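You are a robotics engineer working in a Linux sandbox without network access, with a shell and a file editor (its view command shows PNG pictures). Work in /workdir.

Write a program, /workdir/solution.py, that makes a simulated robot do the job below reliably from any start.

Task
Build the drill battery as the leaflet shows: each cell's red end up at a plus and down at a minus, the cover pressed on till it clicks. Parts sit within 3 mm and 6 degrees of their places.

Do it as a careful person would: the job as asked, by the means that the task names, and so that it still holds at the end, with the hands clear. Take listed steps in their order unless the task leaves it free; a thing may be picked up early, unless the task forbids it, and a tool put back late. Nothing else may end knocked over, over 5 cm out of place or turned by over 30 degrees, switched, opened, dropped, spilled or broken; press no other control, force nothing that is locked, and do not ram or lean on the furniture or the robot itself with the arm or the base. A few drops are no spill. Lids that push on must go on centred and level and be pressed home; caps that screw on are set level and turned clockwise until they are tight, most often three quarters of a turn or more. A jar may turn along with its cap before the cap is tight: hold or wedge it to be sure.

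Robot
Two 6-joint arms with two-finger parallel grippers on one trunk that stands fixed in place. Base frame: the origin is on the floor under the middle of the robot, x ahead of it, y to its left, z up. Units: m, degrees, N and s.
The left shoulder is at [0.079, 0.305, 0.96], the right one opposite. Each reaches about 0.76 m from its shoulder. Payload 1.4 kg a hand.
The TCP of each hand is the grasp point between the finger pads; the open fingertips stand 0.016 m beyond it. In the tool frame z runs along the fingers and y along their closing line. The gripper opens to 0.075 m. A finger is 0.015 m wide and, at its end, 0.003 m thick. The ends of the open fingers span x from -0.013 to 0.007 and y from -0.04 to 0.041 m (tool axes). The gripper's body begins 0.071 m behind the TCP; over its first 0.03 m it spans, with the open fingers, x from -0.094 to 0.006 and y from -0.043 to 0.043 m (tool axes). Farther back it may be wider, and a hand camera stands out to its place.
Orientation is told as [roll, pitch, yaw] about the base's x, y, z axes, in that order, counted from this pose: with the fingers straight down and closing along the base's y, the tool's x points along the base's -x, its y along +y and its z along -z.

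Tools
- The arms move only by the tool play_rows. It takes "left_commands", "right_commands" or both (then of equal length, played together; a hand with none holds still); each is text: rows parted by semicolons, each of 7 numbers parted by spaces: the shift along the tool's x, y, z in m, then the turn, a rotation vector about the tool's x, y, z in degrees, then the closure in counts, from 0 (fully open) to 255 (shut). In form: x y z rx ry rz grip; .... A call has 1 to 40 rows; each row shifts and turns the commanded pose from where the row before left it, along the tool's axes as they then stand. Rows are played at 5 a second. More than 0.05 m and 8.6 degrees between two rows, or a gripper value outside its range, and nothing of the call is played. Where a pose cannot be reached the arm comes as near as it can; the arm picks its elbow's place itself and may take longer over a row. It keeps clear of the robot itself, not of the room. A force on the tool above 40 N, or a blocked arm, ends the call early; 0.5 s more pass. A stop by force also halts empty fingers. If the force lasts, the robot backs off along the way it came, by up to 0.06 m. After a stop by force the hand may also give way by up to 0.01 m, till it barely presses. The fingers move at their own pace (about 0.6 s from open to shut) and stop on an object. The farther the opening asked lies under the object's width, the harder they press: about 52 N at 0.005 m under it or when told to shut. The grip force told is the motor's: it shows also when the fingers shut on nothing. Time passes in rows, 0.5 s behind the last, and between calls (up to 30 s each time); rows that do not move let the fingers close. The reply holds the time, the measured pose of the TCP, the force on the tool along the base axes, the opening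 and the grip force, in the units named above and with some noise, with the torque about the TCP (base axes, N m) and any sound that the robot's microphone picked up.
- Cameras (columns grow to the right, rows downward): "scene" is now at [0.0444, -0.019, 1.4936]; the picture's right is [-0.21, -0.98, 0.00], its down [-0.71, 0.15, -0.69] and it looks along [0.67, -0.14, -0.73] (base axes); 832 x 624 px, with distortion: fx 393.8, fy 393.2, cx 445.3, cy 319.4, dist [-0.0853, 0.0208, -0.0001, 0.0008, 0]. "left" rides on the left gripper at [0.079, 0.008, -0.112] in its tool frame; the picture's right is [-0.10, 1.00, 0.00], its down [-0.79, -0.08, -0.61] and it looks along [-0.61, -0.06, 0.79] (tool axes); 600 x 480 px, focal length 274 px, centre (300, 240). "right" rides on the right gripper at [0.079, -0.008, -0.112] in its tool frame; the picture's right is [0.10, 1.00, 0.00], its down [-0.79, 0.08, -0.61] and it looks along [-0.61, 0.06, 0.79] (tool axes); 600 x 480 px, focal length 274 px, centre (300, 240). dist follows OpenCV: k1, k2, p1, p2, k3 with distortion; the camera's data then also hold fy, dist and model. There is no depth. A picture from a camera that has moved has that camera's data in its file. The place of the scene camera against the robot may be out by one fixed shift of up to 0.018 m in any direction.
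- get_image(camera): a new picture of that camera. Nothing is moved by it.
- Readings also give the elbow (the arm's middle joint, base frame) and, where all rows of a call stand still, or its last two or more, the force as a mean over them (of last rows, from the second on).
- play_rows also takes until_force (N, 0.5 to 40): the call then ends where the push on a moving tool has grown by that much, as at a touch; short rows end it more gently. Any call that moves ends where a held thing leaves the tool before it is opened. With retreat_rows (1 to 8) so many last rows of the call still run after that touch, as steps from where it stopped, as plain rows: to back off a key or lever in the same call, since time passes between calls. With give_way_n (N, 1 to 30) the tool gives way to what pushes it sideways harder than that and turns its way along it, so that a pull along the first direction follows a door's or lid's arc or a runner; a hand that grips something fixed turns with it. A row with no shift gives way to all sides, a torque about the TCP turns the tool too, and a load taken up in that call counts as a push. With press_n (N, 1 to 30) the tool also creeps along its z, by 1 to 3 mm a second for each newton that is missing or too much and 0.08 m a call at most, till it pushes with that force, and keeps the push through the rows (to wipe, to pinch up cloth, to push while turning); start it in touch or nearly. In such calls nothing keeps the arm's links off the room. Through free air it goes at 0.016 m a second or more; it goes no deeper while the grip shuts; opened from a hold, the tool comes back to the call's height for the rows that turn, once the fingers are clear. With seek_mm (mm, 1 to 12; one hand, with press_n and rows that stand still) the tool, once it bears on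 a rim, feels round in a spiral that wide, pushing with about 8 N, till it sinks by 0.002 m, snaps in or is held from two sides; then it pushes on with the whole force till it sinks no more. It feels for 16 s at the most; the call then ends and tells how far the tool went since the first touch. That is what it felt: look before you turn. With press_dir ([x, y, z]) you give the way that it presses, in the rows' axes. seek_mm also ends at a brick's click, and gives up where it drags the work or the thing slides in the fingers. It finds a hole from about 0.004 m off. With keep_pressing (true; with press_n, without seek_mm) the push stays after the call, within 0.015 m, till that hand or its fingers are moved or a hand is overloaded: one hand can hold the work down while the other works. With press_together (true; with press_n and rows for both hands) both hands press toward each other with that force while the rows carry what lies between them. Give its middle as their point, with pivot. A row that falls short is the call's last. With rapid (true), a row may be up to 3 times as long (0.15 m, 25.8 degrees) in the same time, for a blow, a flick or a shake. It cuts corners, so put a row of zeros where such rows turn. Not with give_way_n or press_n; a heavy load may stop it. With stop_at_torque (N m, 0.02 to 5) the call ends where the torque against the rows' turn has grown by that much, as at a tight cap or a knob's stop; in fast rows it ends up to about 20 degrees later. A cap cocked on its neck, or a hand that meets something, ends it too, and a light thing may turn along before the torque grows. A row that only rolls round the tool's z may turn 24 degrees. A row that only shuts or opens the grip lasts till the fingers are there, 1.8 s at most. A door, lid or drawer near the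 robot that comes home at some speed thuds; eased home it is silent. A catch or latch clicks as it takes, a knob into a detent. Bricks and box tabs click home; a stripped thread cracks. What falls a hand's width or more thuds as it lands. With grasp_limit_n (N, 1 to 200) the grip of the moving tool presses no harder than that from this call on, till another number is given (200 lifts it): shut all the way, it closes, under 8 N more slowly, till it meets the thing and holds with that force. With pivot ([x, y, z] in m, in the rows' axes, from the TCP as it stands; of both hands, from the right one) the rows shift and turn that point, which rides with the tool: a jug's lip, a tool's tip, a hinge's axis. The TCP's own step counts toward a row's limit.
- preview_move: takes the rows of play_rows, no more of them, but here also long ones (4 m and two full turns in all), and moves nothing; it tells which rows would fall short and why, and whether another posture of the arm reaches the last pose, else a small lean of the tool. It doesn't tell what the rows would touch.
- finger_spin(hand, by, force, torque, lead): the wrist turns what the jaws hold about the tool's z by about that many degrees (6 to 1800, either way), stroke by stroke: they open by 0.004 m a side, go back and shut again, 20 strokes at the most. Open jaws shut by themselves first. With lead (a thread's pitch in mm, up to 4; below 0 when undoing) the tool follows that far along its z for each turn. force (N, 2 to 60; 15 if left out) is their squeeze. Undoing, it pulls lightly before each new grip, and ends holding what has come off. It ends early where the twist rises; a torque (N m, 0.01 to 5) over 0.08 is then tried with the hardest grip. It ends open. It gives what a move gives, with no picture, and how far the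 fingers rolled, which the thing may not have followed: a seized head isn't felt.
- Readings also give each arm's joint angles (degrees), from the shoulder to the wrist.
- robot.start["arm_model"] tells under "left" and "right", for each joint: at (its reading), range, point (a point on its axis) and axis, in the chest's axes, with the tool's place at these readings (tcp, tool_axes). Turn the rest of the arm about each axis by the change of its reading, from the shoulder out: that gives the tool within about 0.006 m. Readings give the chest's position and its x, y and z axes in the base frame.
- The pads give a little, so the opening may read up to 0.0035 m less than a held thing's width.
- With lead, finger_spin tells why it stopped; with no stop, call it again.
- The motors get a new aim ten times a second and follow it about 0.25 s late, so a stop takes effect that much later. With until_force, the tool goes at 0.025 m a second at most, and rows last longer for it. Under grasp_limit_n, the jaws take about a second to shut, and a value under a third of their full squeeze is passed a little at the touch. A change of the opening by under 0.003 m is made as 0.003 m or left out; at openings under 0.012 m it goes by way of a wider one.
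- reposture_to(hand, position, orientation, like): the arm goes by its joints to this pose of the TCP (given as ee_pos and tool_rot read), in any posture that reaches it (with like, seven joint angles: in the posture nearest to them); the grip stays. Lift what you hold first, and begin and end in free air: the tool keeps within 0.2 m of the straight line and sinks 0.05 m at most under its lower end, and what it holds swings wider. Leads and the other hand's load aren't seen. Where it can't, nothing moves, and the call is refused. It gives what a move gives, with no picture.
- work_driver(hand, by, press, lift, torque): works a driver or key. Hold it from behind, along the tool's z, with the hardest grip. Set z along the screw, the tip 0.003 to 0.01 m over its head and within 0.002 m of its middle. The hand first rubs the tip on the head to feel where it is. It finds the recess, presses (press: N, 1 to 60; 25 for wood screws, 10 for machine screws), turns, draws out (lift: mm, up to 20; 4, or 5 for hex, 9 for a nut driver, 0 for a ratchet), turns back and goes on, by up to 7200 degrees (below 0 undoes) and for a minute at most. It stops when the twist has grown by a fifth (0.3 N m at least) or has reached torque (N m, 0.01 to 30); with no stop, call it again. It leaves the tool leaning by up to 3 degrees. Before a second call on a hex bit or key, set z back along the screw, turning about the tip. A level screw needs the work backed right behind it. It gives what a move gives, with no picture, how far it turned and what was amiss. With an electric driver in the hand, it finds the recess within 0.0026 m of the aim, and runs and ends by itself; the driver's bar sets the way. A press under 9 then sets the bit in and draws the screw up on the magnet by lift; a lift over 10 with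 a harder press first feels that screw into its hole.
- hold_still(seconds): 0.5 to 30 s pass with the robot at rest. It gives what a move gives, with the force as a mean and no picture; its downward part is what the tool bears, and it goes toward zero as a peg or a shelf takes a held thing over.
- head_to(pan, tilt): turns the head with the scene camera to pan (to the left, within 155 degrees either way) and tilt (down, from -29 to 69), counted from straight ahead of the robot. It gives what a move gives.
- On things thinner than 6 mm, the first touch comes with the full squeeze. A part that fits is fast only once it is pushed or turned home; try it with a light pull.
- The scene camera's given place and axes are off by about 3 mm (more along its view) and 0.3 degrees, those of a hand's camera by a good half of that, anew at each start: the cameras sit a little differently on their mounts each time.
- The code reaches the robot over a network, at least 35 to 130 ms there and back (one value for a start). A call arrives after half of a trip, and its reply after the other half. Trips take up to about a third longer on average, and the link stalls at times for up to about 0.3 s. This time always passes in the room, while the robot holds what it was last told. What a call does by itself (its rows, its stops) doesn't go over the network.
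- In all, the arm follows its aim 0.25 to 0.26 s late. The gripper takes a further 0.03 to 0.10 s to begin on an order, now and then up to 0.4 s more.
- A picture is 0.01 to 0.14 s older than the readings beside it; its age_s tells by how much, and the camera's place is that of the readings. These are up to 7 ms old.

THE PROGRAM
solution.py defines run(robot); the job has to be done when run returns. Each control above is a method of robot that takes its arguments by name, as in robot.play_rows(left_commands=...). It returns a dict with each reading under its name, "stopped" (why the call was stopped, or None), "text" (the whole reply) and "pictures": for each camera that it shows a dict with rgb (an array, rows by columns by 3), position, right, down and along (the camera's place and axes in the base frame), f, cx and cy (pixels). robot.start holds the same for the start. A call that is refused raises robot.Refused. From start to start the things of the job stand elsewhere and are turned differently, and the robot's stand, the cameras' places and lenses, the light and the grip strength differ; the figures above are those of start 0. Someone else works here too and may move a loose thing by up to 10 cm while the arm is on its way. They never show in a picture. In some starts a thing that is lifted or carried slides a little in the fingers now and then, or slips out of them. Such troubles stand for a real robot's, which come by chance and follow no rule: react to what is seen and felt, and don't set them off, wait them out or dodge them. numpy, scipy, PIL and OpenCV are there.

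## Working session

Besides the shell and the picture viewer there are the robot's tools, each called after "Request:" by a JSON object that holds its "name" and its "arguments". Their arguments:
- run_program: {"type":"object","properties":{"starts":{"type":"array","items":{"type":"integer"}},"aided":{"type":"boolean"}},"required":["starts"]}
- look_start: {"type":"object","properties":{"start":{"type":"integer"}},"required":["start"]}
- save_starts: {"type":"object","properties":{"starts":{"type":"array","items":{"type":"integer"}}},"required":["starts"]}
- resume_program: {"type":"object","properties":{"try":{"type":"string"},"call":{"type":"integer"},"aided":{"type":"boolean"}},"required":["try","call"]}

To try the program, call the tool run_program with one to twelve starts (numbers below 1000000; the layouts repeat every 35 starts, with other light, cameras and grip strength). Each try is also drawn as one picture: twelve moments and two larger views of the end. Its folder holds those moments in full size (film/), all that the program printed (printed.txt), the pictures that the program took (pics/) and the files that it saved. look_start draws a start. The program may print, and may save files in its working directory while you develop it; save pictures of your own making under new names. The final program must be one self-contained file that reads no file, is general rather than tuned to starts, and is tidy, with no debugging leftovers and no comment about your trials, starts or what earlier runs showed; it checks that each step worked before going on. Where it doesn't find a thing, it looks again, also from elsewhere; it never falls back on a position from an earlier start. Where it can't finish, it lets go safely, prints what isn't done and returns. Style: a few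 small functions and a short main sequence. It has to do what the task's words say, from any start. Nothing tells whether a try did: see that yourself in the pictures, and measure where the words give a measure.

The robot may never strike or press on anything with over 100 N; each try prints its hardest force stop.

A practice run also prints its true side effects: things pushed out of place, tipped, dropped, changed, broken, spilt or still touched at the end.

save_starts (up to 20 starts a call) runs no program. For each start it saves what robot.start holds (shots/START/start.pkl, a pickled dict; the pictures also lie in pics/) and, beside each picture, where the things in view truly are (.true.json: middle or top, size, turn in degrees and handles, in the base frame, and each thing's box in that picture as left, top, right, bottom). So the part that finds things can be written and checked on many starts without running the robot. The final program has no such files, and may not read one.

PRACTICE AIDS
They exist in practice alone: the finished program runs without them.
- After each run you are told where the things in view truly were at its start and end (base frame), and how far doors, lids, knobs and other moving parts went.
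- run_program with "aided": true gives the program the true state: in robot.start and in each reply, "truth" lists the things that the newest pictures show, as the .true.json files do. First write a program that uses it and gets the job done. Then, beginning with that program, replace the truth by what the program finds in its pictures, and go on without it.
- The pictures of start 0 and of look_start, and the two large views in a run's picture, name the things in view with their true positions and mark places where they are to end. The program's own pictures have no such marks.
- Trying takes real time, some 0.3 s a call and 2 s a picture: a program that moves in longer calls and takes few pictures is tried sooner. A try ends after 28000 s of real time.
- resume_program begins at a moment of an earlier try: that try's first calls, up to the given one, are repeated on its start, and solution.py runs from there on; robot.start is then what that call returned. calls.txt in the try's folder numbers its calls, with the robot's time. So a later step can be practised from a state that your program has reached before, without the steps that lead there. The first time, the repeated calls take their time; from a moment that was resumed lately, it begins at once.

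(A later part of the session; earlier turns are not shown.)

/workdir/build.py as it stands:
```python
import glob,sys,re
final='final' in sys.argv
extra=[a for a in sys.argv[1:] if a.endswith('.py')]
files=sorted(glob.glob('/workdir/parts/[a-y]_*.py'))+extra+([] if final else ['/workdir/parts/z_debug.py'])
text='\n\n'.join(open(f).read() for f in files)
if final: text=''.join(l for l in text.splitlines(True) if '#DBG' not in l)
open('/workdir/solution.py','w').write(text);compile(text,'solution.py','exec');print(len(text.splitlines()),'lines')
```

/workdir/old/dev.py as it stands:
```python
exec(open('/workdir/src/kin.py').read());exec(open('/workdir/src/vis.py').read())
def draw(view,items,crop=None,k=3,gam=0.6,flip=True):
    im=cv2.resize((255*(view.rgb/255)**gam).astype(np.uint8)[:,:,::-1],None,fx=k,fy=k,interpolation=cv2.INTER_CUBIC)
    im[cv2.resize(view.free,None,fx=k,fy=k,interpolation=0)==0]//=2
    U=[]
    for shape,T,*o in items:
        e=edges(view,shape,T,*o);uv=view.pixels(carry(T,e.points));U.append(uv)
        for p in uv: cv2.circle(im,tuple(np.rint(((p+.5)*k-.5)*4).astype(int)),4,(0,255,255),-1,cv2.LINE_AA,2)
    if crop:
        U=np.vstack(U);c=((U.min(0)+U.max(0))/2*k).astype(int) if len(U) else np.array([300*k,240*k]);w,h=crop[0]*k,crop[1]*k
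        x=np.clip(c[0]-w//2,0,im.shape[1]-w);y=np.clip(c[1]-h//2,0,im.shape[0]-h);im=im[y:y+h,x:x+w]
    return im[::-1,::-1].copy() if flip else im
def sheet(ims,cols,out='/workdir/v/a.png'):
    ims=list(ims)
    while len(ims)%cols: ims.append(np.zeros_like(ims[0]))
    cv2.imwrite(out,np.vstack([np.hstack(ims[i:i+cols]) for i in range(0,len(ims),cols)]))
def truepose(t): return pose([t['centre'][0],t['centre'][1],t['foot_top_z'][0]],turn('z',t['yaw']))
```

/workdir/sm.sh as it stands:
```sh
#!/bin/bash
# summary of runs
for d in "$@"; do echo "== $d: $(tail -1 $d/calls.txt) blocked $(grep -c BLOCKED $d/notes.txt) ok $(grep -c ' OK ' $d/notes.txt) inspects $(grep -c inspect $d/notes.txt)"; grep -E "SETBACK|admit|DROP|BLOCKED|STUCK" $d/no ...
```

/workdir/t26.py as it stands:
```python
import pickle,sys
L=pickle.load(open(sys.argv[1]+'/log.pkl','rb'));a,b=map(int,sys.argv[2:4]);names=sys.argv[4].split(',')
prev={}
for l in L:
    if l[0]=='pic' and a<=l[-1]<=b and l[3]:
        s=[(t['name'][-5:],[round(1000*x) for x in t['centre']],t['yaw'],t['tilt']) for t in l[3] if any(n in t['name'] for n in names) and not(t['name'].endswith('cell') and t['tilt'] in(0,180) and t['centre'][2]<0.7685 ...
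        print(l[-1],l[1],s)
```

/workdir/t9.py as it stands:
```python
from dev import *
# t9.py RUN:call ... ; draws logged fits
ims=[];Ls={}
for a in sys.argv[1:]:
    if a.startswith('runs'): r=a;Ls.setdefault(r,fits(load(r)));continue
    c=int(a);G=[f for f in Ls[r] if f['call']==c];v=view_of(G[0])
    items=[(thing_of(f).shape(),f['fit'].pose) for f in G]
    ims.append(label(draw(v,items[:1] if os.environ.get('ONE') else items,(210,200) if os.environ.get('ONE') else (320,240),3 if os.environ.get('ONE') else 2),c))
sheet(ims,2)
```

Request:
{"name": "run_program", "arguments": {"starts": [40,44,49,50,51,53], "aided": true}}

```text
start 40: the program ran to its end; ended at 1556 s after 639 calls; force stops 0; side effects: none; picture: runs/025_start40/film.png
truly, at the start (base frame, m): battery case middle [0.399, -0.048, 0.771], turned -69.0 degrees; battery cell middle [0.459, 0.275, 0.761], turned 66.0 degrees; battery cell middle [0.371, 0.16, 0.765], turned 91.0 degrees; battery cell middle [0.372, 0.105, 0.765], turned 91.0 degrees; battery cell middle [0.507, 0.183, 0.761], turned -108.0 degrees; battery cell middle [0.595, 0.132, 0.761], turned -128.0 degrees; battery cell middle [0.423, -0.293, 0.765], turned 81.0 degrees; battery cell middle [0.414, -0.347, 0.765], turned 81.0 degrees; battery cell middle [0.406, -0.402, 0.765], turned 81.0 degrees; battery cell middle [0.482, -0.302, 0.765], turned 81.0 degrees; battery cell middle [0.474, -0.356, 0.765], turned 81.0 degrees; link board middle [0.265, 0.15, 0.765], turned 120.0 degrees; battery cover middle [0.298, -0.314, 0.77], turned -79.0 degrees; hand crank middle [0.44, 0.561, 0.79], turned 90.0 degrees; cell block middle [0.401, 0.161, 0.748], turned -89.0 degrees; small grindstone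 middle [0.34, 0.625, 0.748], turned -90.0 degrees
truly, at the end (base frame, m): battery case middle [0.402, -0.055, 0.771], turned -61.0 degrees; battery cell middle [0.401, -0.026, 0.768], turned 17.0 degrees; battery cell middle [0.437, -0.093, 0.768], turned 98.0 degrees; battery cell middle [0.425, -0.071, 0.768], turned 63.0 degrees; battery cell middle [0.39, -0.005, 0.768], turned 80.0 degrees; battery cell middle [0.413, -0.049, 0.768], turned 113.0 degrees; link board middle [0.402, -0.055, 0.815], turned -61.0 degrees; battery cover middle [0.402, -0.055, 0.796], turned -62.0 degrees; small grindstone middle [0.34, 0.625, 0.748], turned -90.0 degrees; hand crank middle [0.44, 0.561, 0.79], turned 90.0 degrees; punch box middle [0.18, -0.69, 0.748], turned -4.0 degrees; tool rest middle [0.44, 0.642, 0.786], turned -90.0 degrees; cell block middle [0.443, -0.352, 0.748], turned -99.0 degrees; spacer pillar middle [0.44, 0.695, 0.79], turned -90.0 degrees; peg block middle [0.44, 0.65, 0.758], turned -90.0 degrees; brown mailer left inner wall middle [0.198, -0.792, 0.741], turned to -0.0 degrees (shut 90.0, open 0.0)
truly, parts that move: brown mailer left inner wall turns from 90 (shut) to 0 (open) degrees: -0 at the start, -0 to -0 on the way, -0 at the end

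start 44: the program ran to its end; ended at 1008 s after 526 calls; force stops 0; side effects: none; picture: runs/025_start44/film.png
truly, at the start (base frame, m): battery case middle [0.508, 0.038, 0.771], turned 50.0 degrees; battery cell middle [0.474, 0.33, 0.765], turned 87.0 degrees; battery cell middle [0.472, 0.275, 0.765], turned 87.0 degrees; battery cell middle [0.469, 0.22, 0.765], turned 87.0 degrees; battery cell middle [0.57, 0.302, 0.761], turned -36.0 degrees; battery cell middle [0.625, 0.235, 0.761], turned 25.0 degrees; battery cell middle [0.475, -0.155, 0.765], turned 90.0 degrees; battery cell middle [0.475, -0.21, 0.765], turned 90.0 degrees; battery cell middle [0.475, -0.265, 0.765], turned 90.0 degrees; battery cell middle [0.535, -0.155, 0.765], turned 90.0 degrees; battery cell middle [0.598, -0.238, 0.761], turned -12.0 degrees; link board middle [0.373, 0.295, 0.765], turned 94.0 degrees; battery cover middle [0.362, -0.103, 0.77], turned -90.0 degrees; cell block middle [0.505, -0.21, 0.748], turned -90.0 degrees; cell block middle [0.502, 0.274, 0.748], turned -93.0 degrees; punch box middle [0.28, -0.54, 0.748], turned -4.0 degrees
truly, at the end (base frame, m): battery case middle [0.497, 0.036, 0.771], turned -31.0 degrees; battery cell middle [0.461, 0.073, 0.768], turned 89.0 degrees; battery cell middle [0.503, 0.047, 0.768], turned 25.0 degrees; battery cell middle [0.482, 0.06, 0.768], turned -92.0 degrees; battery cell middle [0.525, 0.034, 0.768], turned 39.0 degrees; battery cell middle [0.546, 0.021, 0.768], turned 58.0 degrees; link board middle [0.497, 0.036, 0.815], turned -31.0 degrees; battery cover middle [0.497, 0.036, 0.796], turned -31.0 degrees; punch box middle [0.28, -0.54, 0.748], turned -4.0 degrees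; brown mailer left inner wall middle [0.298, -0.642, 0.741], turned to -0.0 degrees (shut 90.0, open 0.0); brown mailer left wall top middle [0.298, -0.674, 0.741], turned to -0.0 degrees (shut 90.0, open 0.0); brown mailer left front ear middle [0.223, -0.72, 0.741], turned to -0.0 degrees (shut 90.0, open 0.0); brown mailer left outer wall middle [0.298, -0.707, 0.741], turned to -0.0 degrees (shut 90.0, open 0.0); brown mailer left back ear middle [0.373, -0.72, 0.741], turned to 0.0 degrees (shut 90.0, open 0.0); brown mailer front wall middle [0.221, -0.815, 0.741], turned to 0.0 degrees (shut 90.0, open 0.0); brown mailer left lid wing middle [0.45, -0.727, 0.741], turned to 0.0 degrees (shut 90.0, open 0.0)
truly, parts that move: brown mailer front wall turns from 90 (shut) to 0 (open) degrees: 0 at the start, 0 to 0 on the way, 0 at the end; brown mailer left lid wing turns from 90 (shut) to 0 (open) degrees: 0 at the start, 0 to 0 on the way, 0 at the end; brown mailer left inner wall turns from 90 (shut) to 0 (open) degrees: -0 at the start, -0 to -0 on the way, -0 at the end; brown mailer left wall top turns from 90 (shut) to 0 (open) degrees: -0 at the start, -0 to -0 on the way, -0 at the end; brown mailer left front ear turns from 90 (shut) to 0 (open) degrees: -0 at the start, -0 to -0 on the way, -0 at the end; brown mailer left outer wall turns from 90 (shut) to 0 (open) degrees: -0 at the start, -0 to -0 on the way, -0 at the end; brown mailer left back ear turns from 90 (shut) to 0 (open) degrees: 0 at the start, 0 to 0 on the way, 0 at the end

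start 49: the program ran to its end; ended at 1866 s after 619 calls; force stops 0; side effects: none; picture: runs/025_start49/film.png
truly, at the start (base frame, m): battery case middle [0.433, -0.066, 0.771], turned -118.0 degrees; battery cell middle [0.291, 0.1, 0.761], turned -24.0 degrees; battery cell middle [0.375, 0.13, 0.765], turned 90.0 degrees; battery cell middle [0.375, 0.075, 0.765], turned 90.0 degrees; battery cell middle [0.327, 0.249, 0.761], turned 71.0 degrees; battery cell middle [0.651, 0.094, 0.761], turned -45.0 degrees; battery cell middle [0.367, -0.351, 0.765], turned 93.0 degrees; battery cell middle [0.37, -0.406, 0.765], turned 93.0 degrees; battery cell middle [0.373, -0.461, 0.765], turned 93.0 degrees; battery cell middle [0.427, -0.348, 0.765], turned 93.0 degrees; battery cell middle [0.488, -0.312, 0.761], turned -7.0 degrees; link board middle [0.283, -0.146, 0.765], turned -75.0 degrees; battery cover middle [0.274, -0.349, 0.77], turned -93.0 degrees; punch box middle [0.18, -0.69, 0.748], turned -4.0 degrees; cell block middle [0.405, 0.13, 0.748], turned -90.0 degrees; cell block middle [0.4, -0.404, 0.748], turned -87.0 degrees
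truly, at the end (base frame, m): battery case middle [0.366, -0.118, 0.771], turned -74.0 degrees; battery cell middle [0.354, -0.121, 0.768], turned 2.0 degrees; battery cell middle [0.347, -0.098, 0.768], turned 104.0 degrees; battery cell middle [0.36, -0.146, 0.768], turned -57.0 degrees; battery cell middle [0.385, -0.139, 0.768], turned -3.0 degrees; battery cell middle [0.341, -0.074, 0.768], turned -103.0 degrees; battery cell middle [0.378, -0.115, 0.768], turned 52.0 degrees; battery cell middle [0.371, -0.09, 0.768], turned 62.0 degrees; battery cell middle [0.365, -0.066, 0.768], turned 95.0 degrees; battery cell middle [0.391, -0.163, 0.768], turned 157.0 degrees; battery cell middle [0.541, -0.122, 0.751], turned 180.0 degrees; link board middle [0.283, -0.146, 0.765], turned -75.0 degrees; battery cover middle [0.274, -0.349, 0.77], turned -93.0 degrees; small grindstone middle [0.34, 0.625, 0.748], turned -90.0 degrees; cell block middle [0.398, -0.404, 0.748], turned -87.0 degrees; punch box middle [0.18, -0.69, 0.748], turned -4.0 degrees
Stopped because the cell with its red end up cannot be fetched. Still to be fitted: {'cell with its red end up': 1, 'link board': 1, 'cover': 1}.

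start 50: the program ran to its end; ended at 1275 s after 597 calls; force stops 0; side effects: none; picture: runs/025_start50/film.png
truly, at the start (base frame, m): battery case middle [0.409, 0.051, 0.771], turned 124.0 degrees; battery cell middle [0.274, 0.321, 0.761], turned 57.0 degrees; battery cell middle [0.375, 0.23, 0.765], turned 90.0 degrees; battery cell middle [0.375, 0.175, 0.765], turned 90.0 degrees; battery cell middle [0.327, 0.344, 0.761], turned -27.0 degrees; battery cell middle [0.539, 0.306, 0.761], turned -80.0 degrees; battery cell middle [0.383, -0.191, 0.765], turned 92.0 degrees; battery cell middle [0.385, -0.246, 0.765], turned 92.0 degrees; battery cell middle [0.386, -0.301, 0.765], turned 92.0 degrees; battery cell middle [0.443, -0.189, 0.765], turned 92.0 degrees; battery cell middle [0.533, -0.273, 0.761], turned -155.0 degrees; link board middle [0.254, 0.098, 0.765], turned -86.0 degrees; battery cover middle [0.287, -0.139, 0.77], turned -78.0 degrees; cell block middle [0.415, -0.245, 0.748], turned -88.0 degrees; cell block middle [0.405, 0.23, 0.748], turned -90.0 degrees; leaflet middle [0.621, 0.016, 0.873], turned -86.0 degrees
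truly, at the end (base frame, m): battery case middle [0.408, 0.047, 0.771], turned 123.0 degrees; link board middle [0.407, 0.048, 0.815], turned 123.0 degrees; battery cover middle [0.408, 0.047, 0.796], turned 123.0 degrees; punch box middle [0.18, -0.59, 0.748], turned -4.0 degrees; brown mailer left inner wall middle [0.198, -0.692, 0.741], turned to -0.0 degrees (shut 90.0, open 0.0); brown mailer left wall top middle [0.198, -0.724, 0.741], turned to -0.0 degrees (shut 90.0, open 0.0); hand crank middle [0.44, 0.661, 0.79], turned 90.0 degrees; brown mailer left outer wall middle [0.198, -0.757, 0.741], turned to -0.0 degrees (shut 90.0, open 0.0); brown mailer left back ear middle [0.273, -0.77, 0.741], turned to 0.0 degrees (shut 90.0, open 0.0); brown mailer left front ear middle [0.123, -0.77, 0.741], turned to -0.0 degrees (shut 90.0, open 0.0); cell block middle [0.406, 0.231, 0.748], turned -90.0 degrees; brown mailer left lid wing middle [0.35, -0.777, 0.741], turned to 0.0 degrees (shut 90.0, open 0.0); cell block middle [0.414, -0.245, 0.748], turned -88.0 degrees; peg block middle [0.44, 0.75, 0.758], turned -90.0 degrees
truly, parts that move: brown mailer left inner wall turns from 90 (shut) to 0 (open) degrees: -0 at the start, -0 to -0 on the way, -0 at the end; brown mailer left outer wall turns from 90 (shut) to 0 (open) degrees: -0 at the start, -0 to -0 on the way, -0 at the end; brown mailer left front ear turns from 90 (shut) to 0 (open) degrees: -0 at the start, -0 to -0 on the way, -0 at the end; brown mailer left wall top turns from 90 (shut) to 0 (open) degrees: -0 at the start, -0 to -0 on the way, -0 at the end; brown mailer left back ear turns from 90 (shut) to 0 (open) degrees: 0 at the start, 0 to 0 on the way, 0 at the end; brown mailer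 left lid wing turns from 90 (shut) to 0 (open) degrees: 0 at the start, 0 to 0 on the way, 0 at the end

start 51: the program ran to its end; ended at 962 s after 503 calls; force stops 0; side effects: none; picture: runs/025_start51/film.png
truly, at the start (base frame, m): battery case middle [0.517, 0.071, 0.771], turned 102.0 degrees; battery cell middle [0.397, 0.4, 0.761], turned -100.0 degrees; battery cell middle [0.464, 0.279, 0.765], turned 89.0 degrees; battery cell middle [0.463, 0.224, 0.765], turned 89.0 degrees; battery cell middle [0.666, 0.314, 0.761], turned 58.0 degrees; battery cell middle [0.593, 0.219, 0.761], turned -155.0 degrees; battery cell middle [0.469, -0.161, 0.765], turned 105.0 degrees; battery cell middle [0.483, -0.214, 0.765], turned 105.0 degrees; battery cell middle [0.498, -0.267, 0.765], turned 105.0 degrees; battery cell middle [0.527, -0.145, 0.765], turned 105.0 degrees; battery cell middle [0.62, -0.259, 0.761], turned -102.0 degrees; link board middle [0.365, 0.152, 0.765], turned -74.0 degrees; battery cover middle [0.384, -0.178, 0.77], turned -84.0 degrees; punch box middle [0.28, -0.54, 0.748], turned -4.0 degrees; brown mailer left inner wall middle [0.298, -0.642, 0.741], turned to -0.0 degrees (shut 90.0, open 0.0); brown mailer left wall top middle [0.298, -0.674, 0.741], turned to -0.0 degrees (shut 90.0, open 0.0)
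truly, at the end (base frame, m): battery case middle [0.492, -0.022, 0.771], turned -29.0 degrees; battery cell middle [0.476, 0.001, 0.768], turned -146.0 degrees; battery cell middle [0.455, 0.013, 0.768], turned 92.0 degrees; battery cell middle [0.498, -0.012, 0.768], turned 73.0 degrees; battery cell middle [0.486, -0.033, 0.768], turned 22.0 degrees; battery cell middle [0.52, -0.023, 0.768], turned -171.0 degrees; battery cell middle [0.508, -0.045, 0.768], turned -177.0 degrees; battery cell middle [0.53, -0.057, 0.768], turned -5.0 degrees; battery cell middle [0.464, -0.021, 0.768], turned 73.0 degrees; battery cell middle [0.541, -0.036, 0.768], turned 109.0 degrees; battery cell middle [0.442, -0.009, 0.768], turned -35.0 degrees; link board middle [0.492, -0.023, 0.815], turned -29.0 degrees; battery cover middle [0.492, -0.022, 0.796], turned -29.0 degrees; punch box middle [0.28, -0.54, 0.748], turned -4.0 degrees; brown mailer left inner wall middle [0.298, -0.642, 0.741], turned to -0.0 degrees (shut 90.0, open 0.0); brown mailer left wall top middle [0.298, -0.674, 0.741], turned to -0.0 degrees (shut 90.0, open 0.0)
truly, parts that move: brown mailer left inner wall turns from 90 (shut) to 0 (open) degrees: -0 at the start, -0 to -0 on the way, -0 at the end; brown mailer left wall top turns from 90 (shut) to 0 (open) degrees: -0 at the start, -0 to -0 on the way, -0 at the end; brown mailer left back ear turns from 90 (shut) to 0 (open) degrees: 0 at the start, 0 to 0 on the way, 0 at the end

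start 53: the program ran to its end; ended at 1012 s after 385 calls; force stops 0; side effects: none; picture: runs/025_start53/film.png
truly, at the start (base frame, m): battery case middle [0.384, -0.053, 0.771], turned -85.0 degrees; battery cell middle [0.371, 0.359, 0.761], turned 129.0 degrees; battery cell middle [0.341, 0.225, 0.765], turned 82.0 degrees; battery cell middle [0.333, 0.171, 0.765], turned 82.0 degrees; battery cell middle [0.457, 0.35, 0.761], turned -77.0 degrees; battery cell middle [0.486, 0.177, 0.761], turned 93.0 degrees; battery cell middle [0.414, -0.244, 0.765], turned 89.0 degrees; battery cell middle [0.329, -0.288, 0.761], turned -131.0 degrees; battery cell middle [0.412, -0.354, 0.765], turned 89.0 degrees; battery cell middle [0.474, -0.244, 0.765], turned 89.0 degrees; battery cell middle [0.473, -0.299, 0.765], turned 89.0 degrees; link board middle [0.256, 0.268, 0.765], turned 92.0 degrees; battery cover middle [0.271, -0.092, 0.77], turned 111.0 degrees; punch box middle [0.18, -0.59, 0.748], turned -4.0 degrees; brown mailer left inner wall middle [0.198, -0.692, 0.741], turned to -0.0 degrees (shut 90.0, open 0.0); cell block middle [0.371, 0.221, 0.748], turned -98.0 degrees
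truly, at the end (base frame, m): battery case middle [0.385, 0.046, 0.771], turned -30.0 degrees; battery cell middle [0.387, 0.097, 0.764], turned 103.0 degrees; battery cell middle [0.357, 0.048, 0.768], turned -61.0 degrees; battery cell middle [0.391, 0.058, 0.768], turned 68.0 degrees; battery cell middle [0.413, 0.044, 0.768], turned -121.0 degrees; battery cell middle [0.486, 0.177, 0.761], turned 93.0 degrees; battery cell middle [0.371, -0.036, 0.754], turned -104.0 degrees; battery cell middle [0.335, 0.06, 0.768], turned -25.0 degrees; battery cell middle [0.348, 0.082, 0.768], turned 114.0 degrees; battery cell middle [0.434, 0.031, 0.768], turned -167.0 degrees; battery cell middle [0.369, 0.069, 0.768], turned 71.0 degrees; link board middle [0.256, 0.268, 0.765], turned 92.0 degrees; battery cover middle [0.271, -0.092, 0.77], turned 111.0 degrees; punch box middle [0.18, -0.59, 0.748], turned -4.0 degrees; brown mailer left inner wall middle [0.198, -0.692, 0.741], turned to -0.0 degrees (shut 90.0, open 0.0); brown mailer left wall top middle [0.198, -0.724, 0.741], turned to -0.0 degrees (shut 90.0, open 0.0)
truly, parts that move: brown mailer left inner wall turns from 90 (shut) to 0 (open) degrees: -0 at the start, -0 to -0 on the way, -0 at the end; brown mailer left wall top turns from 90 (shut) to 0 (open) degrees: -0 at the start, -0 to -0 on the way, -0 at the end
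Stopped because the cell with its red end down does not sit in its place. Still to be fitted: {'cell with its red end down': 2, 'cell with its red end up': 2, 'link board': 1, 'cover': 1}.
```

```bash
cd /workdir && python build.py; N=26 ./sm.sh runs/025_* | cut -c1-130
```

```text
1482 lines
== runs/025_start40: 639 1555.6 s play_rows blocked 3 ok 24 inspects 17
[27 84] DROP cell with its red end down 10 15 [388.6  12.7 826.7   0.5  -0.1 -37.5] 0.0
[27 84] SETBACK the left arm dropped it
[94 196] DROP cell with its red end down 15 18 [409.3 -47.5 819.    0.3  -1.1 -65.5] 0.0
[94 196] SETBACK the left arm dropped it
[108 257] admit cell with its red end down [400.9 -19.7 788.  167.7  65.3   0. ] 0.0023159986901873427
[108 257] admit cell with its red end down [472.   45.5 737.6   0.    0.   -0. ] 0.006072272608430229
[116 287] admit cell with its red end down [ 404.1 -348.3  750.8    0.     0.    -0. ] 0.010959845983999121
[116 287] admit cell with its red end down [ 411.7 -295.4  749.2    0.     0.    -0. ] 0.009834620773526431
[126 304] DROP cell with its red end down 25 31 [413.2 -61.6 824.1  -0.1   0.4 109.7] 0.0
[126 304] SETBACK the right arm dropped it
[140 368] admit cell with its red end down [401.3 -19.2 787.4  78.4 162.1   0. ] 0.002852380985850328
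[140 368] admit cell with its red end down [421.5 -94.9 778.7  48.5 -57.7   0.8] 0.08953099011346653
[140 368] admit cell with its red end down [471.   45.  738.4   0.    0.   -0. ] 0.005084366451809446
[148 400] admit cell with its red end down [ 418.7 -349.1  776.8  171.9   53.4    0. ] 0.012612130036012222
[177 460] edge 0.043 BLOCKED [-1.3  8.3 40.   1.5 -0.2 -0.3] [1.2, 1.0, 5.7]
[178 479] felt STUCK [-4.2 21.3 21.8  4.5  1.8 -0.6]
[178 479] SETBACK the cell with its red end down does not go in
[196 550] edge 0.043 BLOCKED [ 0.6  0.7 42.6  0.3 -0.7  0.3] [6.1, 4.1, 10.3]
[197 567] felt STUCK [ 2.8  0.6 42.2  2.8 -3.8  1.2]
[197 567] SETBACK the cell with its red end down does not go in
[217 638] admit cell with its red end down [ 402.2  -19.5  787.6   83.6 -159.4   -0. ] 0.0035967544621732105
[217 638] admit cell with its red end down [ 339.7 -169.7  744.2    0.     0.     0. ] 0.007135889233933908
[225 668] admit cell with its red end down [ 407.9 -351.8  786.5   68.3 -166.6   -0. ] 0.0021859086643651335
[236 698] SETBACK the left arm stopped in row 5 (left hand): the held thing left the tool; the commanded pose is now the measured 
[250 760] admit cell with its red end down [400.7 -17.7 787.4 166.4 -60.1  26.3] 0.005848978201351261
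[250 760] admit cell with its red end down [ 339.2 -169.3  743.9    0.     0.    -0. ] 0.004671992571399563
== runs/025_start44: 526 1007.7 s play_rows blocked 0 ok 24 inspects 12
[71 151] DROP cell with its red end up 11 14 [471.8  57.2 819.3   0.3   0.6 -28. ] 0.0
[71 151] SETBACK the left arm dropped it
[84 181] SETBACK the fingers missed the cell with its red end up
[195 340] DROP cell with its red end down 7 12 [532.3   5.1 821.5   0.    0.5 -43.5] 0.0
[195 340] SETBACK the left arm dropped it
[238 426] DROP cell with its red end up 16 22 [448.7  20.  815.2  -1.1   0.5  85.3] 0.0
[238 426] SETBACK the right arm dropped it
== runs/025_start49: 619 1866.0 s get_image blocked 0 ok 18 inspects 12
[43 110] DROP cell with its red end down 9 14 [362.5 -56.7 824.8   0.    0.1 -42.6] 0.0
[43 110] SETBACK the left arm dropped it
[61 171] admit cell with its red end down [ 362.8 -353.3  748.5    0.     0.    -0. ] 0.011061445699020005
[61 171] admit cell with its red end down [ 351.8 -400.5  757.5    0.     0.     0. ] 0.028932761263056026
[61 171] admit cell with its red end down [ 413.7 -349.2  753.8    0.     0.    -0. ] 0.021367649694571975
[94 228] DROP cell with its red end up 22 25 [367.7 -92.2 815.2   0.1   0.7 106.4] 0.0
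[94 228] SETBACK the right arm dropped it
[112 289] admit cell with its red end up [ 367.4 -354.2  787.9  163.1  -76.1   -0. ] 0.004257453620900263
[112 289] admit cell with its red end up [ 367.5 -407.5  748.6    0.     0.    -0. ] 0.008934690900298511
[112 289] admit cell with its red end up [ 367.3 -354.2  788.    93.3  154.     0. ] 0.004396591587898187
[124 318] DROP cell with its red end up 17 23 [369.8 -83.9 819.4   0.3   0.4 -72.5] 0.0
[124 318] SETBACK the left arm dropped it
[138 372] admit cell with its red end up [508.2 -94.2 752.   39.6 -74.9   3.5] 0.01820530236099498
[344 775] SETBACK the cell with its red end down cannot be fetched
[364 843] SETBACK the cell with its red end down is not seen in the hand
[385 901] SETBACK the fingers missed the cell with its red end down
[430 1040] SETBACK the cell with its red end up cannot be fetched
[452 1134] SETBACK the cell with its red end up cannot be fetched
[474 1233] SETBACK the cell with its red end up cannot be fetched
[496 1336] SETBACK the cell with its red end up cannot be fetched
[515 1422] SETBACK the fingers do not get down to the cell with its red end up
[538 1532] SETBACK the cell with its red end up cannot be fetched
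[556 1594] SETBACK the fingers missed the cell with its red end up
[578 1697] SETBACK the cell with its red end up cannot be fetched
[591 1749] SETBACK the fingers do not get down to the cell with its red end up
[613 1853] SETBACK the cell with its red end up cannot be fetched
Stopped because the cell with its red end up cannot be fetched. Still to be fitted: {'cell with its red end up': 1, 'link board': 
== runs/025_start50: 597 1274.7 s play_rows blocked 1 ok 21 inspects 16
[83 162] DROP cell with its red end down 8 12 [409.8  41.1 821.5   0.3  -0.7 -56.9] 0.0
[83 162] SETBACK the left arm dropped it
[97 218] admit cell with its red end down [411.8  65.9 769.1   0.    0.   -0. ] 0.05336913011108648
[132 274] DROP cell with its red end up 13 18 [406.8  71.2 824.1   0.1   0.5 -52.2] 0.0
[132 274] SETBACK the left arm dropped it
[146 334] admit cell with its red end up [433.9 104.3 746.2   0.    0.   -0. ] 0.06793183208890259
[257 517] DROP cell with its red end up 17 22 [431.3  63.5 817.7   0.3   0.3   3.5] 0.0
[257 517] SETBACK the left arm dropped it
[271 588] admit cell with its red end up [397.4  60.4 743.1   0.    0.    0.2] 0.003504647202009688
[271 588] admit cell with its red end up [437.  105.5 742.5   0.    0.   -0. ] 0.02830206041543629
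[271 588] admit cell with its red end up [437.  105.5 742.6   0.    0.   -0. ] 7.712560607360302e-05
[322 686] SETBACK the cell with its red end up cannot be lined up
[371 782] SETBACK the cell with its red end up cannot be lined up
[410 878] SETBACK the cell with its red end up cannot be lined up
[432 964] admit cell with its red end up [425.2  73.  780.9  66.1  13.6 -15.9] 0.03235263687751845
[590 1246] edge 0.0394 BLOCKED [-0.5  1.6 39.   0.5  0.3 -0.1] [2.3, -1.3, 8.9]
== runs/025_start51: 503 962.1 s play_rows blocked 1 ok 24 inspects 12
[155 258] DROP cell with its red end down 3 8 [539.3 -57.6 828.4  -0.2  -0.3 -44. ] 0.0
[155 258] SETBACK the left arm dropped it
[200 347] DROP cell with its red end up 18 22 [450.5 -21.6 816.4   0.    0.4 105.8] 0.0
[200 347] SETBACK the right arm dropped it
[213 380] SETBACK the fingers missed the cell with its red end up
[281 504] DROP cell with its red end up 13 19 [521.2  -6.6 854.3   0.1  -0.6 -65.3] 0.0
[281 504] SETBACK the left arm dropped it
[467 876] edge 0.0394 BLOCKED [ 0.4  1.  38.6  0.4 -0.1 -0.4] [5.0, 1.4, 8.4]
[468 893] felt STUCK [ 2.7  4.7 39.6  4.1 -1.5 -0.8]
[468 893] SETBACK the cover does not go in
== runs/025_start53: 385 1011.9 s get_image blocked 0 ok 14 inspects 8
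[47 123] DROP cell with its red end down 7 10 [353.   81.  819.6  -0.3  -0.8  -0.5] 0.0
[47 123] SETBACK the left arm dropped it
[88 204] DROP cell with its red end up 13 17 [377.2  75.8 819.1   0.3  -0.4 -28.3] 0.0
[88 204] SETBACK the left arm dropped it
[126 274] DROP cell with its red end down 16 20 [393.1  56.4 817.7  -0.4   0.4 -28.4] 0.0
[126 274] SETBACK the right arm dropped it
[140 334] admit cell with its red end down [336.7 171.7 747.6   0.    0.    0. ] 0.006378804670297747
[140 334] admit cell with its red end down [485.2 178.1 786.7 163.4 -75.4  -0. ] 0.002378067908150763
[144 353] admit cell with its red end down [321.4 184.5 761.4   0.    0.   -0. ] 0.026404680461451016
[202 429] SETBACK the cell with its red end down is not where it was
[279 617] SETBACK the cell with its red end down is not seen in the hand
[288 651] SETBACK the cell with its red end down is not seen in the hand
[296 677] SETBACK the cell with its red end down is not seen in the hand
[304 704] SETBACK the cell with its red end down is not seen in the hand
[312 735] SETBACK the cell with its red end down is not seen in the hand
[320 767] SETBACK the cell with its red end down is not seen in the hand
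[332 820] SETBACK the cell with its red end down is not seen in the hand
[340 848] SETBACK the cell with its red end down is not seen in the hand
[352 901] SETBACK the cell with its red end down is not seen in the hand
[374 962] SETBACK the cell with its red end down does not sit in its place
Stopped because the cell with its red end down does not sit in its place. Still to be fitted: {'cell with its red end down': 2, 'c
```

```bash
cd /workdir && d=runs/025_start53; awk -F'[][ ]' '$2>=255 && $2<=300' $d/notes.txt | grep -v "chart\|survey" | cut -c1-190; python t26.py $d 262 300 cell | cut -c1-250;  python t9.py $d 271 273 277 279
```

```text
[257 556] held end up 0.67 [ 0. -0. -0. -0.  0.  0.]
[257 556] sight case 0.52 [ 1.1 -0.5  0.1  0.  -0.  -0.2]
[257 556] aim [ 0.9  1.2 -1.7  0.7  0.3  0.3]
[259 559] held end up 0.65 [-0. -0. -0. -0.  0.  0.]
[259 559] sight case 0.53 [ 0.1  0.3  0.5 -0.  -0.   0.1]
[259 559] aim [-0.9  0.5 -2.1  0.6  0.8 -0.1]
[261 563] edge 0.0258 OK [-0.7  0.8 16.6  0.7  0.6 -0.2] [-0.4, 0.3, 4.0]
[264 565] rough 0.89
[264 565] sight case 0.52 [-0.7  0.1 -0.  -0.  -0.1 -0. ]
[264 565] inspect end up [0.82 0.34 0.38 0.13]
[264 565] == take cell with its red end down left cost 2.3 0.022 tilt 15 [217.2  99.8 742.   -0.    0.   45. ] [355.6  54.2 763.2   0.3   0.1  30.7]
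[264 565] travel right arch 0 gap 0.041 [-50.  -5. 103.  72.  90.   0.]
[266 575] travel left arch 0 gap 0.028 [ 32.  12. 128.  46.  76.  74.]
[268 581] free 0.78 against 0.25, lean 84
[268 581] sight d down 0.78 [  4.3  22.9   7.3  75.9 -39.3  33.7]
[268 581] == take cell with its red end down right cost 4.3 0.022 tilt 35 [204.  119.  749.3  90.1 -46.6 102.9] [ 381.7 -122.1  743.     0.     0.   120.5]
[268 581] travel left arch 0 gap 0.029 [-50.  -5. 103.  72.  90.   0.]
[270 598] travel right arch 0 gap 0.031 [ 54.  29. 114.  14.  43. -69.]
[273 608] sight d down 0.56 [ 5.1 -1.8 -5.5  1.  -5.6 -0. ]
[275 610] free 0.47 against 0.47, lean 88
[275 610] sight d down 0.47 [-0.3  0.   3.1 -0.   1.6 -0. ]
[276 614] reach [ 0.3  0.4  1.  -0.1 -0.2  0. ]
[276 614] grasp [ 0.3  0.4  1.  -0.1 -0.2  0. ]
[277 615] width 0.0209
[279 617] held d down 0.09 [-0.5 -0.1 -0.3  0.   0.  -0. ]
[279 617] SETBACK the cell with its red end down is not seen in the hand
[281 620] travel right arch 0 gap 0.042 [-50.  -5. 103.  72.  90.   0.]
[286 645] travel right arch 0 gap 0.027 [ 33.  33. 102.  30.  55. 108.]
[288 651] held d down 0.13 [-0.1  0.3  3.2 -0.  -0.1 -0. ]
[288 651] SETBACK the cell with its red end down is not seen in the hand
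[290 653] travel right arch 0 gap 0.035 [-50.  -5. 103.  72.  90.   0.]
[294 672] travel right arch 0 gap 0.047 [ 8. 39. 96. 56. 56. 63.]
[296 677] held d down 0.12 [-0.1  0.1  2.3 -0.  -0.1  0. ]
[296 677] SETBACK the cell with its red end down is not seen in the hand
[298 680] travel right arch 0 gap 0.071 [-50.  -5. 103.  72.  90.   0.]
264 right [(' cell', [217, 100, 751], 42.0, 90), (' cell', [371, -36, 754], -104.0, 90), ('block', [372, 220, 748], -98.0, 0)]
268 left [(' cell', [217, 100, 751], 42.0, 90), (' cell', [371, -36, 754], -104.0, 90), ('block', [372, 220, 748], -98.0, 0)]
273 right [(' cell', [217, 100, 751], 42.0, 90), (' cell', [371, -36, 754], -104.0, 90), ('block', [372, 220, 748], -98.0, 0)]
275 right [(' cell', [217, 100, 751], 42.0, 90), (' cell', [371, -36, 754], -104.0, 90), ('block', [372, 220, 748], -98.0, 0)]
279 right [(' cell', [218, 100, 811], 41.0, 90), (' cell', [371, -36, 754], -104.0, 90), ('block', [372, 220, 748], -98.0, 0)]
285 scene [(' cell', [227, -490, 982], -70.0, 135), (' cell', [371, -36, 754], -104.0, 90), ('block', [441, -299, 748], -90.0, 0)]
288 right [(' cell', [361, 47, 839], -87.0, 177), (' cell', [371, -36, 754], -104.0, 90), ('block', [372, 220, 748], -98.0, 0)]
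293 scene [(' cell', [226, -490, 982], -70.0, 135), (' cell', [371, -36, 754], -104.0, 90)]
296 right [(' cell', [388, -123, 823], -73.0, 176), (' cell', [371, -36, 754], -104.0, 90), ('block', [441, -299, 748], -90.0, 0)]Traceback (most recent call last):
  File "/workdir/t9.py", line 6, in <module>
    c=int(a);G=[f for f in Ls[r] if f['call']==c];v=view_of(G[0])
                                                            ~^^^
IndexError: list index out of range
```

```bash
cd /workdir && d=runs/025_start53; python t9.py $d 275 279 288 296; awk -F'[][ ]' '$2>=352 && $2<=385' $d/notes.txt | grep -v "chart\|survey" | cut -c1-150
```

```text
[352 901] held d down 0.13 [-0.1  0.3  1.5 -0.  -0.1  0. ]
[352 901] SETBACK the cell with its red end down is not seen in the hand
[354 904] travel right arch 0 gap 0.054 [-50.  -5. 103.  72.  90.   0.]
[360 939] travel right arch 0 gap 0.027 [33. 53. 67. 67. 55. 72.]
[362 945] held d down 0.18 [-0.1  0.5  0.6  0.  -0.1 -0. ]
[362 945] wide 0.5018709756008757 0.4902666546267452 [-0.  -0.   0.2 -0.1 -0.6  0. ]
[362 945] rough 0.50
[362 945] sight case 0.56 [-2.  -2.5 -4.1 -0.7  0.8 -1.5]
[364 950] held d down 0.16 [-0.1 -0.4  0.5 -0.  -0.1  0. ]
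[364 950] sight case 0.56 [ 0.8  0.4  0.5  0.  -0.   0.1]
[364 950] aim [-0.  -0.6 -1.5 -0.  -0.5 -0.2]
[366 954] edge 0.043 OK [-1.7 -2.  32.  -0.1 -0.5 -0.2] [0.7, 0.1, 3.2]
[367 954] held d down 0.18 [-0.1 -0.  -0.5 -0.  -0.1  0. ]
[367 954] sight case 0.52 [-0.1 -0.1 -0.3 -0.  -0.   0.1]
[367 954] aim [-0.9 -3.2  1.  -0.8 -0.5 -0.3]
[369 956] held d down 0.16 [ 0.   0.3 -1.4 -0.   0.  -0. ]
[369 956] sight case 0.50 [ 0.2  0.2  0.9  0.  -0.   0. ]
[369 956] aim [-0.2 -0.2 -1.3 -0.  -0.6 -0.3]
[371 959] edge 0.0258 OK [-2.  -0.3 15.8  0.1 -0.6 -0.3] [1.5, 0.0, 3.5]
[374 962] wide 0.5991938187503318 0.6011352793946518 [-1.5  2.8 -0.2  0.1  0.6  0.2]
[374 962] rough 0.60
[374 962] sight case 0.54 [-1.   0.6 -0.1 -0.3  0.1 -1.1]
[374 962] inspect d down [0.88 0.9  0.74 0.48]
[374 962] SETBACK the cell with its red end down does not sit in its place
[376 967] travel right arch 0 gap 0.064 [-50.  -5. 103.  72.  90.   0.]
```

View /workdir/v/a.png

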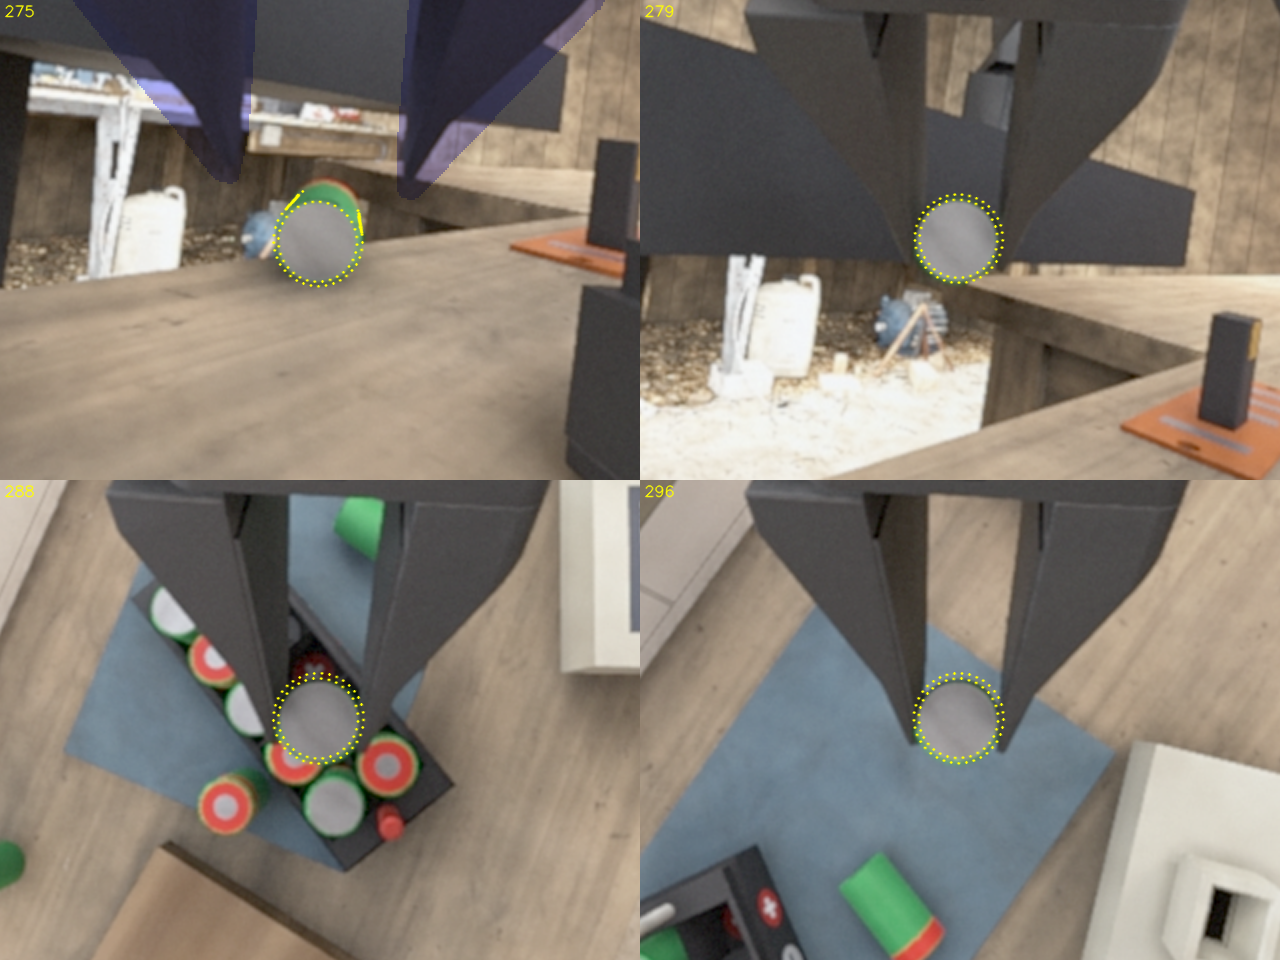

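```bash
cd /workdir && d=runs/025_start49; awk -F'[][ ]' '$2>=322 && $2<=432' $d/notes.txt | grep -E "take|SETBACK|sight (d down|end up)|held|width|set down|reach" | cut -c1-170 | head -70; python t26.py $d 326 432 cell | cut -c1-200 | awk 'NR%4==1'
```

```text
[323 702] held end up 0.68 [ 0.  0.  0. -0. -0.  0.]
[328 709] == take cell with its red end down right cost 1.3 0.022 tilt 20 [ 512.9 -139.7  742.    -0.     0.     0. ] [ 361.7 -144.4  762.8    0.2   -0.    46.3]
[330 714] sight d down 0.73 [ 8.7 31.3  6.  88.2 -9.2 13.2]
[332 725] sight d down 0.76 [-1.4 -0.5 -0.7  0.7 -0.3 -0. ]
[334 734] sight d down 0.79 [-0.6 -0.7  0.6  0.1  0.4  0. ]
[336 742] sight d down 0.80 [ 0.1  1.1  1.4 -0.5 -0.3  0. ]
[338 750] sight d down 0.79 [ 0.  -1.3 -0.6  0.4  0.1  0. ]
[340 758] sight d down 0.80 [-0.4  0.2 -0.9 -0.4  0.2  0. ]
[342 766] sight d down 0.80 [-0.6 -1.4 -0.9  0.8  0.2 -0. ]
[344 775] sight d down 0.81 [-0.1  0.5  1.9 -1.1 -0.4  0. ]
[344 775] SETBACK the cell with its red end down cannot be fetched
[349 784] == take cell with its red end down right cost 1.3 0.022 tilt 20 [381.1 107.8 742.    0.    0.   30. ] [ 364.2 -144.5  762.8    0.     0.    46.4]
[352 805] sight d down 0.83 [-13.3 -26.8  27.1 -69.2  60.2  38.9]
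[352 805] == take cell with its red end down right cost 1.4 0.022 tilt 20 [ 514.1 -135.9  742.     0.     0.     0. ] [ 364.2 -144.5  762.8    0.     0.    46.4]
[354 812] sight d down 0.74 [  8.   27.8   5.7  87.2 -12.4  15.4]
[354 812] == take cell with its red end down left cost 4.1 0.022 tilt 35 [383.1  77.9 769.1 -61.8 -71.  -54.8] [405.5  -6.2 743.    0.    0.   61.3]
[358 833] sight d down 0.65 [-3.1  0.3 -4.1 -1.6 -0.2  0. ]
[360 835] sight d down 0.34 [-6.7  0.5  2.8  1.5  9.6  0. ]
[361 840] reach [-2.1  1.2 -0.4 -0.  -0.2 -0.1]
[362 841] width 0.021
[364 843] held d down 0.14 [ 0.3  1.1 -2.1 -0.   0.  -0. ]
[364 843] SETBACK the cell with its red end down is not seen in the hand
[372 871] held d down 0.32 [ 0.4  1.1 -0.6 -0.   0.6 -0. ]
[374 875] set down [ 0.3 -3.  -0.9 -0.6  0.2  0.1]
[376 878] == take cell with its red end down right cost 1.3 0.022 tilt 20 [406.9  -7.2 742.1  -0.4  -0.5   1.5] [ 361.2 -144.9  762.8    0.     0.    46.4]
[380 891] sight d down 0.68 [ 4.8  7.   1.9  0.9  1.6 -0. ]
[382 895] sight d down 0.05 [-9.6  0.6 -8.2 -0.  -0.  -0. ]
[383 899] reach [-1.9  1.3 -1.1 -0.2 -0.4 -0.2]
[384 900] width 0.0
[385 901] SETBACK the fingers missed the cell with its red end down
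[390 912] == take cell with its red end down right cost 1.4 0.022 tilt 20 [444.6 -77.6 742.    0.    0.   60. ] [ 362.3 -144.9  762.8    0.     0.    46.3]
[393 930] sight d down 0.62 [-0.1  0.1  0.8  0.   0.   0. ]
[395 932] sight d down 0.69 [-1.2  0.3  0.7  0.  -0.  -0. ]
[396 934] reach [-0.7  0.3  0.1 -0.  -0.1 -0.1]
[397 935] width 0.021
[399 937] held d down 0.63 [ 0.1  0.3 -0.3  0.   0.1 -0. ]
[401 941] held d down 0.51 [ 0.1  0.   0.1 -0.  -0.1 -0. ]
[403 946] held d down 0.57 [ 0.1  0.  -0.1  0.  -0.  -0. ]
[406 951] held d down 0.48 [ 0.1 -0.   0.  -0.  -0.1 -0. ]
[409 955] held d down 0.45 [ 0.   0.1  0.1  0.1 -0.1  0. ]
[414 962] == take cell with its red end up right cost 8.8 0.022 tilt 135 [ 514.1 -134.7  785.    68.9 -166.3    0. ] [ 463.8 -187.8  754.2  -68.3  -69.9  -68.3]
[416 975] sight end up 0.80 [  7.3 -17.9  33.7 -71.1 -55.6   4.8]
[418 989] sight end up 0.74 [ 0.9 -4.   1.2  1.  -0.4 -0. ]
[420 997] sight end up 0.71 [ 1.9 -2.1 -0.3  1.1  0.2  0. ]
[422 1006] sight end up 0.75 [ 1.3 -1.5 -0.7 -1.  -0.  -0. ]
[424 1015] sight end up 0.74 [ 0.7 -1.9  0.1  0.1 -0.1 -0. ]
[426 1023] sight end up 0.76 [ 1.6 -1.3 -1.  -0.8 -0.  -0. ]
[428 1031] sight end up 0.72 [ 0.4 -1.5 -0.5  1.3 -0.  -0. ]
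[430 1040] sight end up 0.72 [ 2.  -2.3  2.1 -1.  -0.2 -0. ]
[430 1040] SETBACK the cell with its red end up cannot be fetched
328 right [(' cell', [381, 97, 767], -167.0, 90), (' cell', [519, -132, 751], -177.0, 90), ('block', [405, 130, 748], -90.0, 0), ('block', [398, -404, 748], -87.0, 0)]
336 right [(' cell', [381, 97, 767], -167.0, 90), (' cell', [519, -132, 751], -177.0, 90), ('block', [405, 130, 748], -90.0, 0)]
344 right [(' cell', [381, 97, 767], -167.0, 90), (' cell', [519, -132, 751], -177.0, 90), ('block', [405, 130, 748], -90.0, 0)]
358 left [(' cell', [381, 97, 767], -167.0, 90), (' cell', [519, -132, 751], -177.0, 90), ('block', [405, 130, 748], -90.0, 0), ('block', [398, -404, 748], -87.0, 0)]
372 left [(' cell', [410, -3, 824], -66.0, 169), (' cell', [519, -132, 751], -177.0, 90), ('block', [405, 130, 748], -90.0, 0), ('block', [398, -404, 748], -87.0, 0)]
393 right [(' cell', [519, -132, 751], -177.0, 90), ('block', [405, 130, 748], -90.0, 0)]
403 right [(' cell', [362, -145, 816], -60.0, 179), (' cell', [519, -132, 751], -177.0, 90), ('block', [398, -404, 748], -87.0, 0), ('block', [405, 130, 748], -90.0, 0)]
416 right [(' cell', [519, -132, 751], -177.0, 90), ('block', [398, -404, 748], -87.0, 0), ('block', [405, 130, 748], -90.0, 0)]
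424 right [(' cell', [519, -132, 751], -177.0, 90), ('block', [398, -404, 748], -87.0, 0)]
```

```bash
cd /workdir && d=runs/025_start49; python t9.py $d 334 358 372 382 416 418; grep "survey" $d/notes.txt | tail -3 | cut -c1-330;  python t26.py $d 372 392 cell,all | cut -c1-420
```

```text
[583 1707] survey 0 [('case', [366.0, -118.0]), (' board', [283.0, -147.0]), ('cover', [277.0, -351.0]), ('eaflet', [550.0, -157.0]), ('mat', [406.0, -115.0]), (' block', [399.0, -406.0]), (' block', [404.0, 132.0]), ('d down', [529.0, -133.0])]
[596 1759] survey 0 [('case', [365.0, -119.0]), (' board', [282.0, -148.0]), ('cover', [275.0, -352.0]), ('eaflet', [548.0, -159.0]), ('mat', [406.0, -115.0]), (' block', [397.0, -407.0]), (' block', [402.0, 131.0]), ('d down', [533.0, -126.0])]
[619 1866] survey 0 [('case', [368.0, -118.0]), (' board', [285.0, -146.0]), ('cover', [278.0, -352.0]), ('eaflet', [550.0, -161.0]), ('mat', [408.0, -115.0]), (' block', [402.0, -406.0]), (' block', [405.0, 132.0]), ('d down', [534.0, -124.0])]
372 left [(' cell', [354, -121, 768], 2.0, 0), (' cell', [347, -98, 768], 104.0, 180), (' cell', [410, -3, 824], -66.0, 169), (' cell', [385, -139, 768], -3.0, 0), (' cell', [341, -74, 768], -103.0, 0), (' cell', [378, -115, 768], 52.0, 180), (' cell', [371, -90, 768], 62.0, 0), (' cell', [365, -66, 768], 95.0, 180), (' cell', [391, -163, 768], 157.0, 180), (' cell', [519, -132, 751], -177.0, 90), ('block', [405, 130
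380 right [(' cell', [354, -121, 768], 2.0, 0), (' cell', [347, -98, 768], 104.0, 180), (' cell', [413, -2, 764], -66.0, 180), (' cell', [385, -139, 768], -3.0, 0), (' cell', [341, -74, 768], -103.0, 0), (' cell', [378, -115, 768], 52.0, 180), (' cell', [371, -90, 768], 62.0, 0), (' cell', [365, -66, 768], 95.0, 180), (' cell', [391, -163, 768], 157.0, 180), (' cell', [519, -132, 751], -177.0, 90), ('block', [405, 13
382 right [(' cell', [354, -121, 768], 2.0, 0), (' cell', [347, -98, 768], 104.0, 180), (' cell', [445, -79, 764], -61.0, 180), (' cell', [385, -139, 768], -3.0, 0), (' cell', [341, -74, 768], -103.0, 0), (' cell', [378, -115, 768], 52.0, 180), (' cell', [371, -90, 768], 62.0, 0), (' cell', [365, -66, 768], 95.0, 180), (' cell', [391, -163, 768], 157.0, 180), (' cell', [519, -132, 751], -177.0, 90), ('block', [405, 1
390 scene [(' cell', [354, -121, 768], 2.0, 0), (' cell', [347, -98, 768], 104.0, 180), (' cell', [445, -79, 764], -61.0, 180), (' cell', [385, -139, 768], -3.0, 0), (' cell', [341, -74, 768], -103.0, 0), (' cell', [378, -115, 768], 52.0, 180), (' cell', [371, -90, 768], 62.0, 0), (' cell', [365, -66, 768], 95.0, 180), (' cell', [391, -163, 768], 157.0, 180), (' cell', [519, -132, 751], -177.0, 90), ('stone', [340, 6
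```

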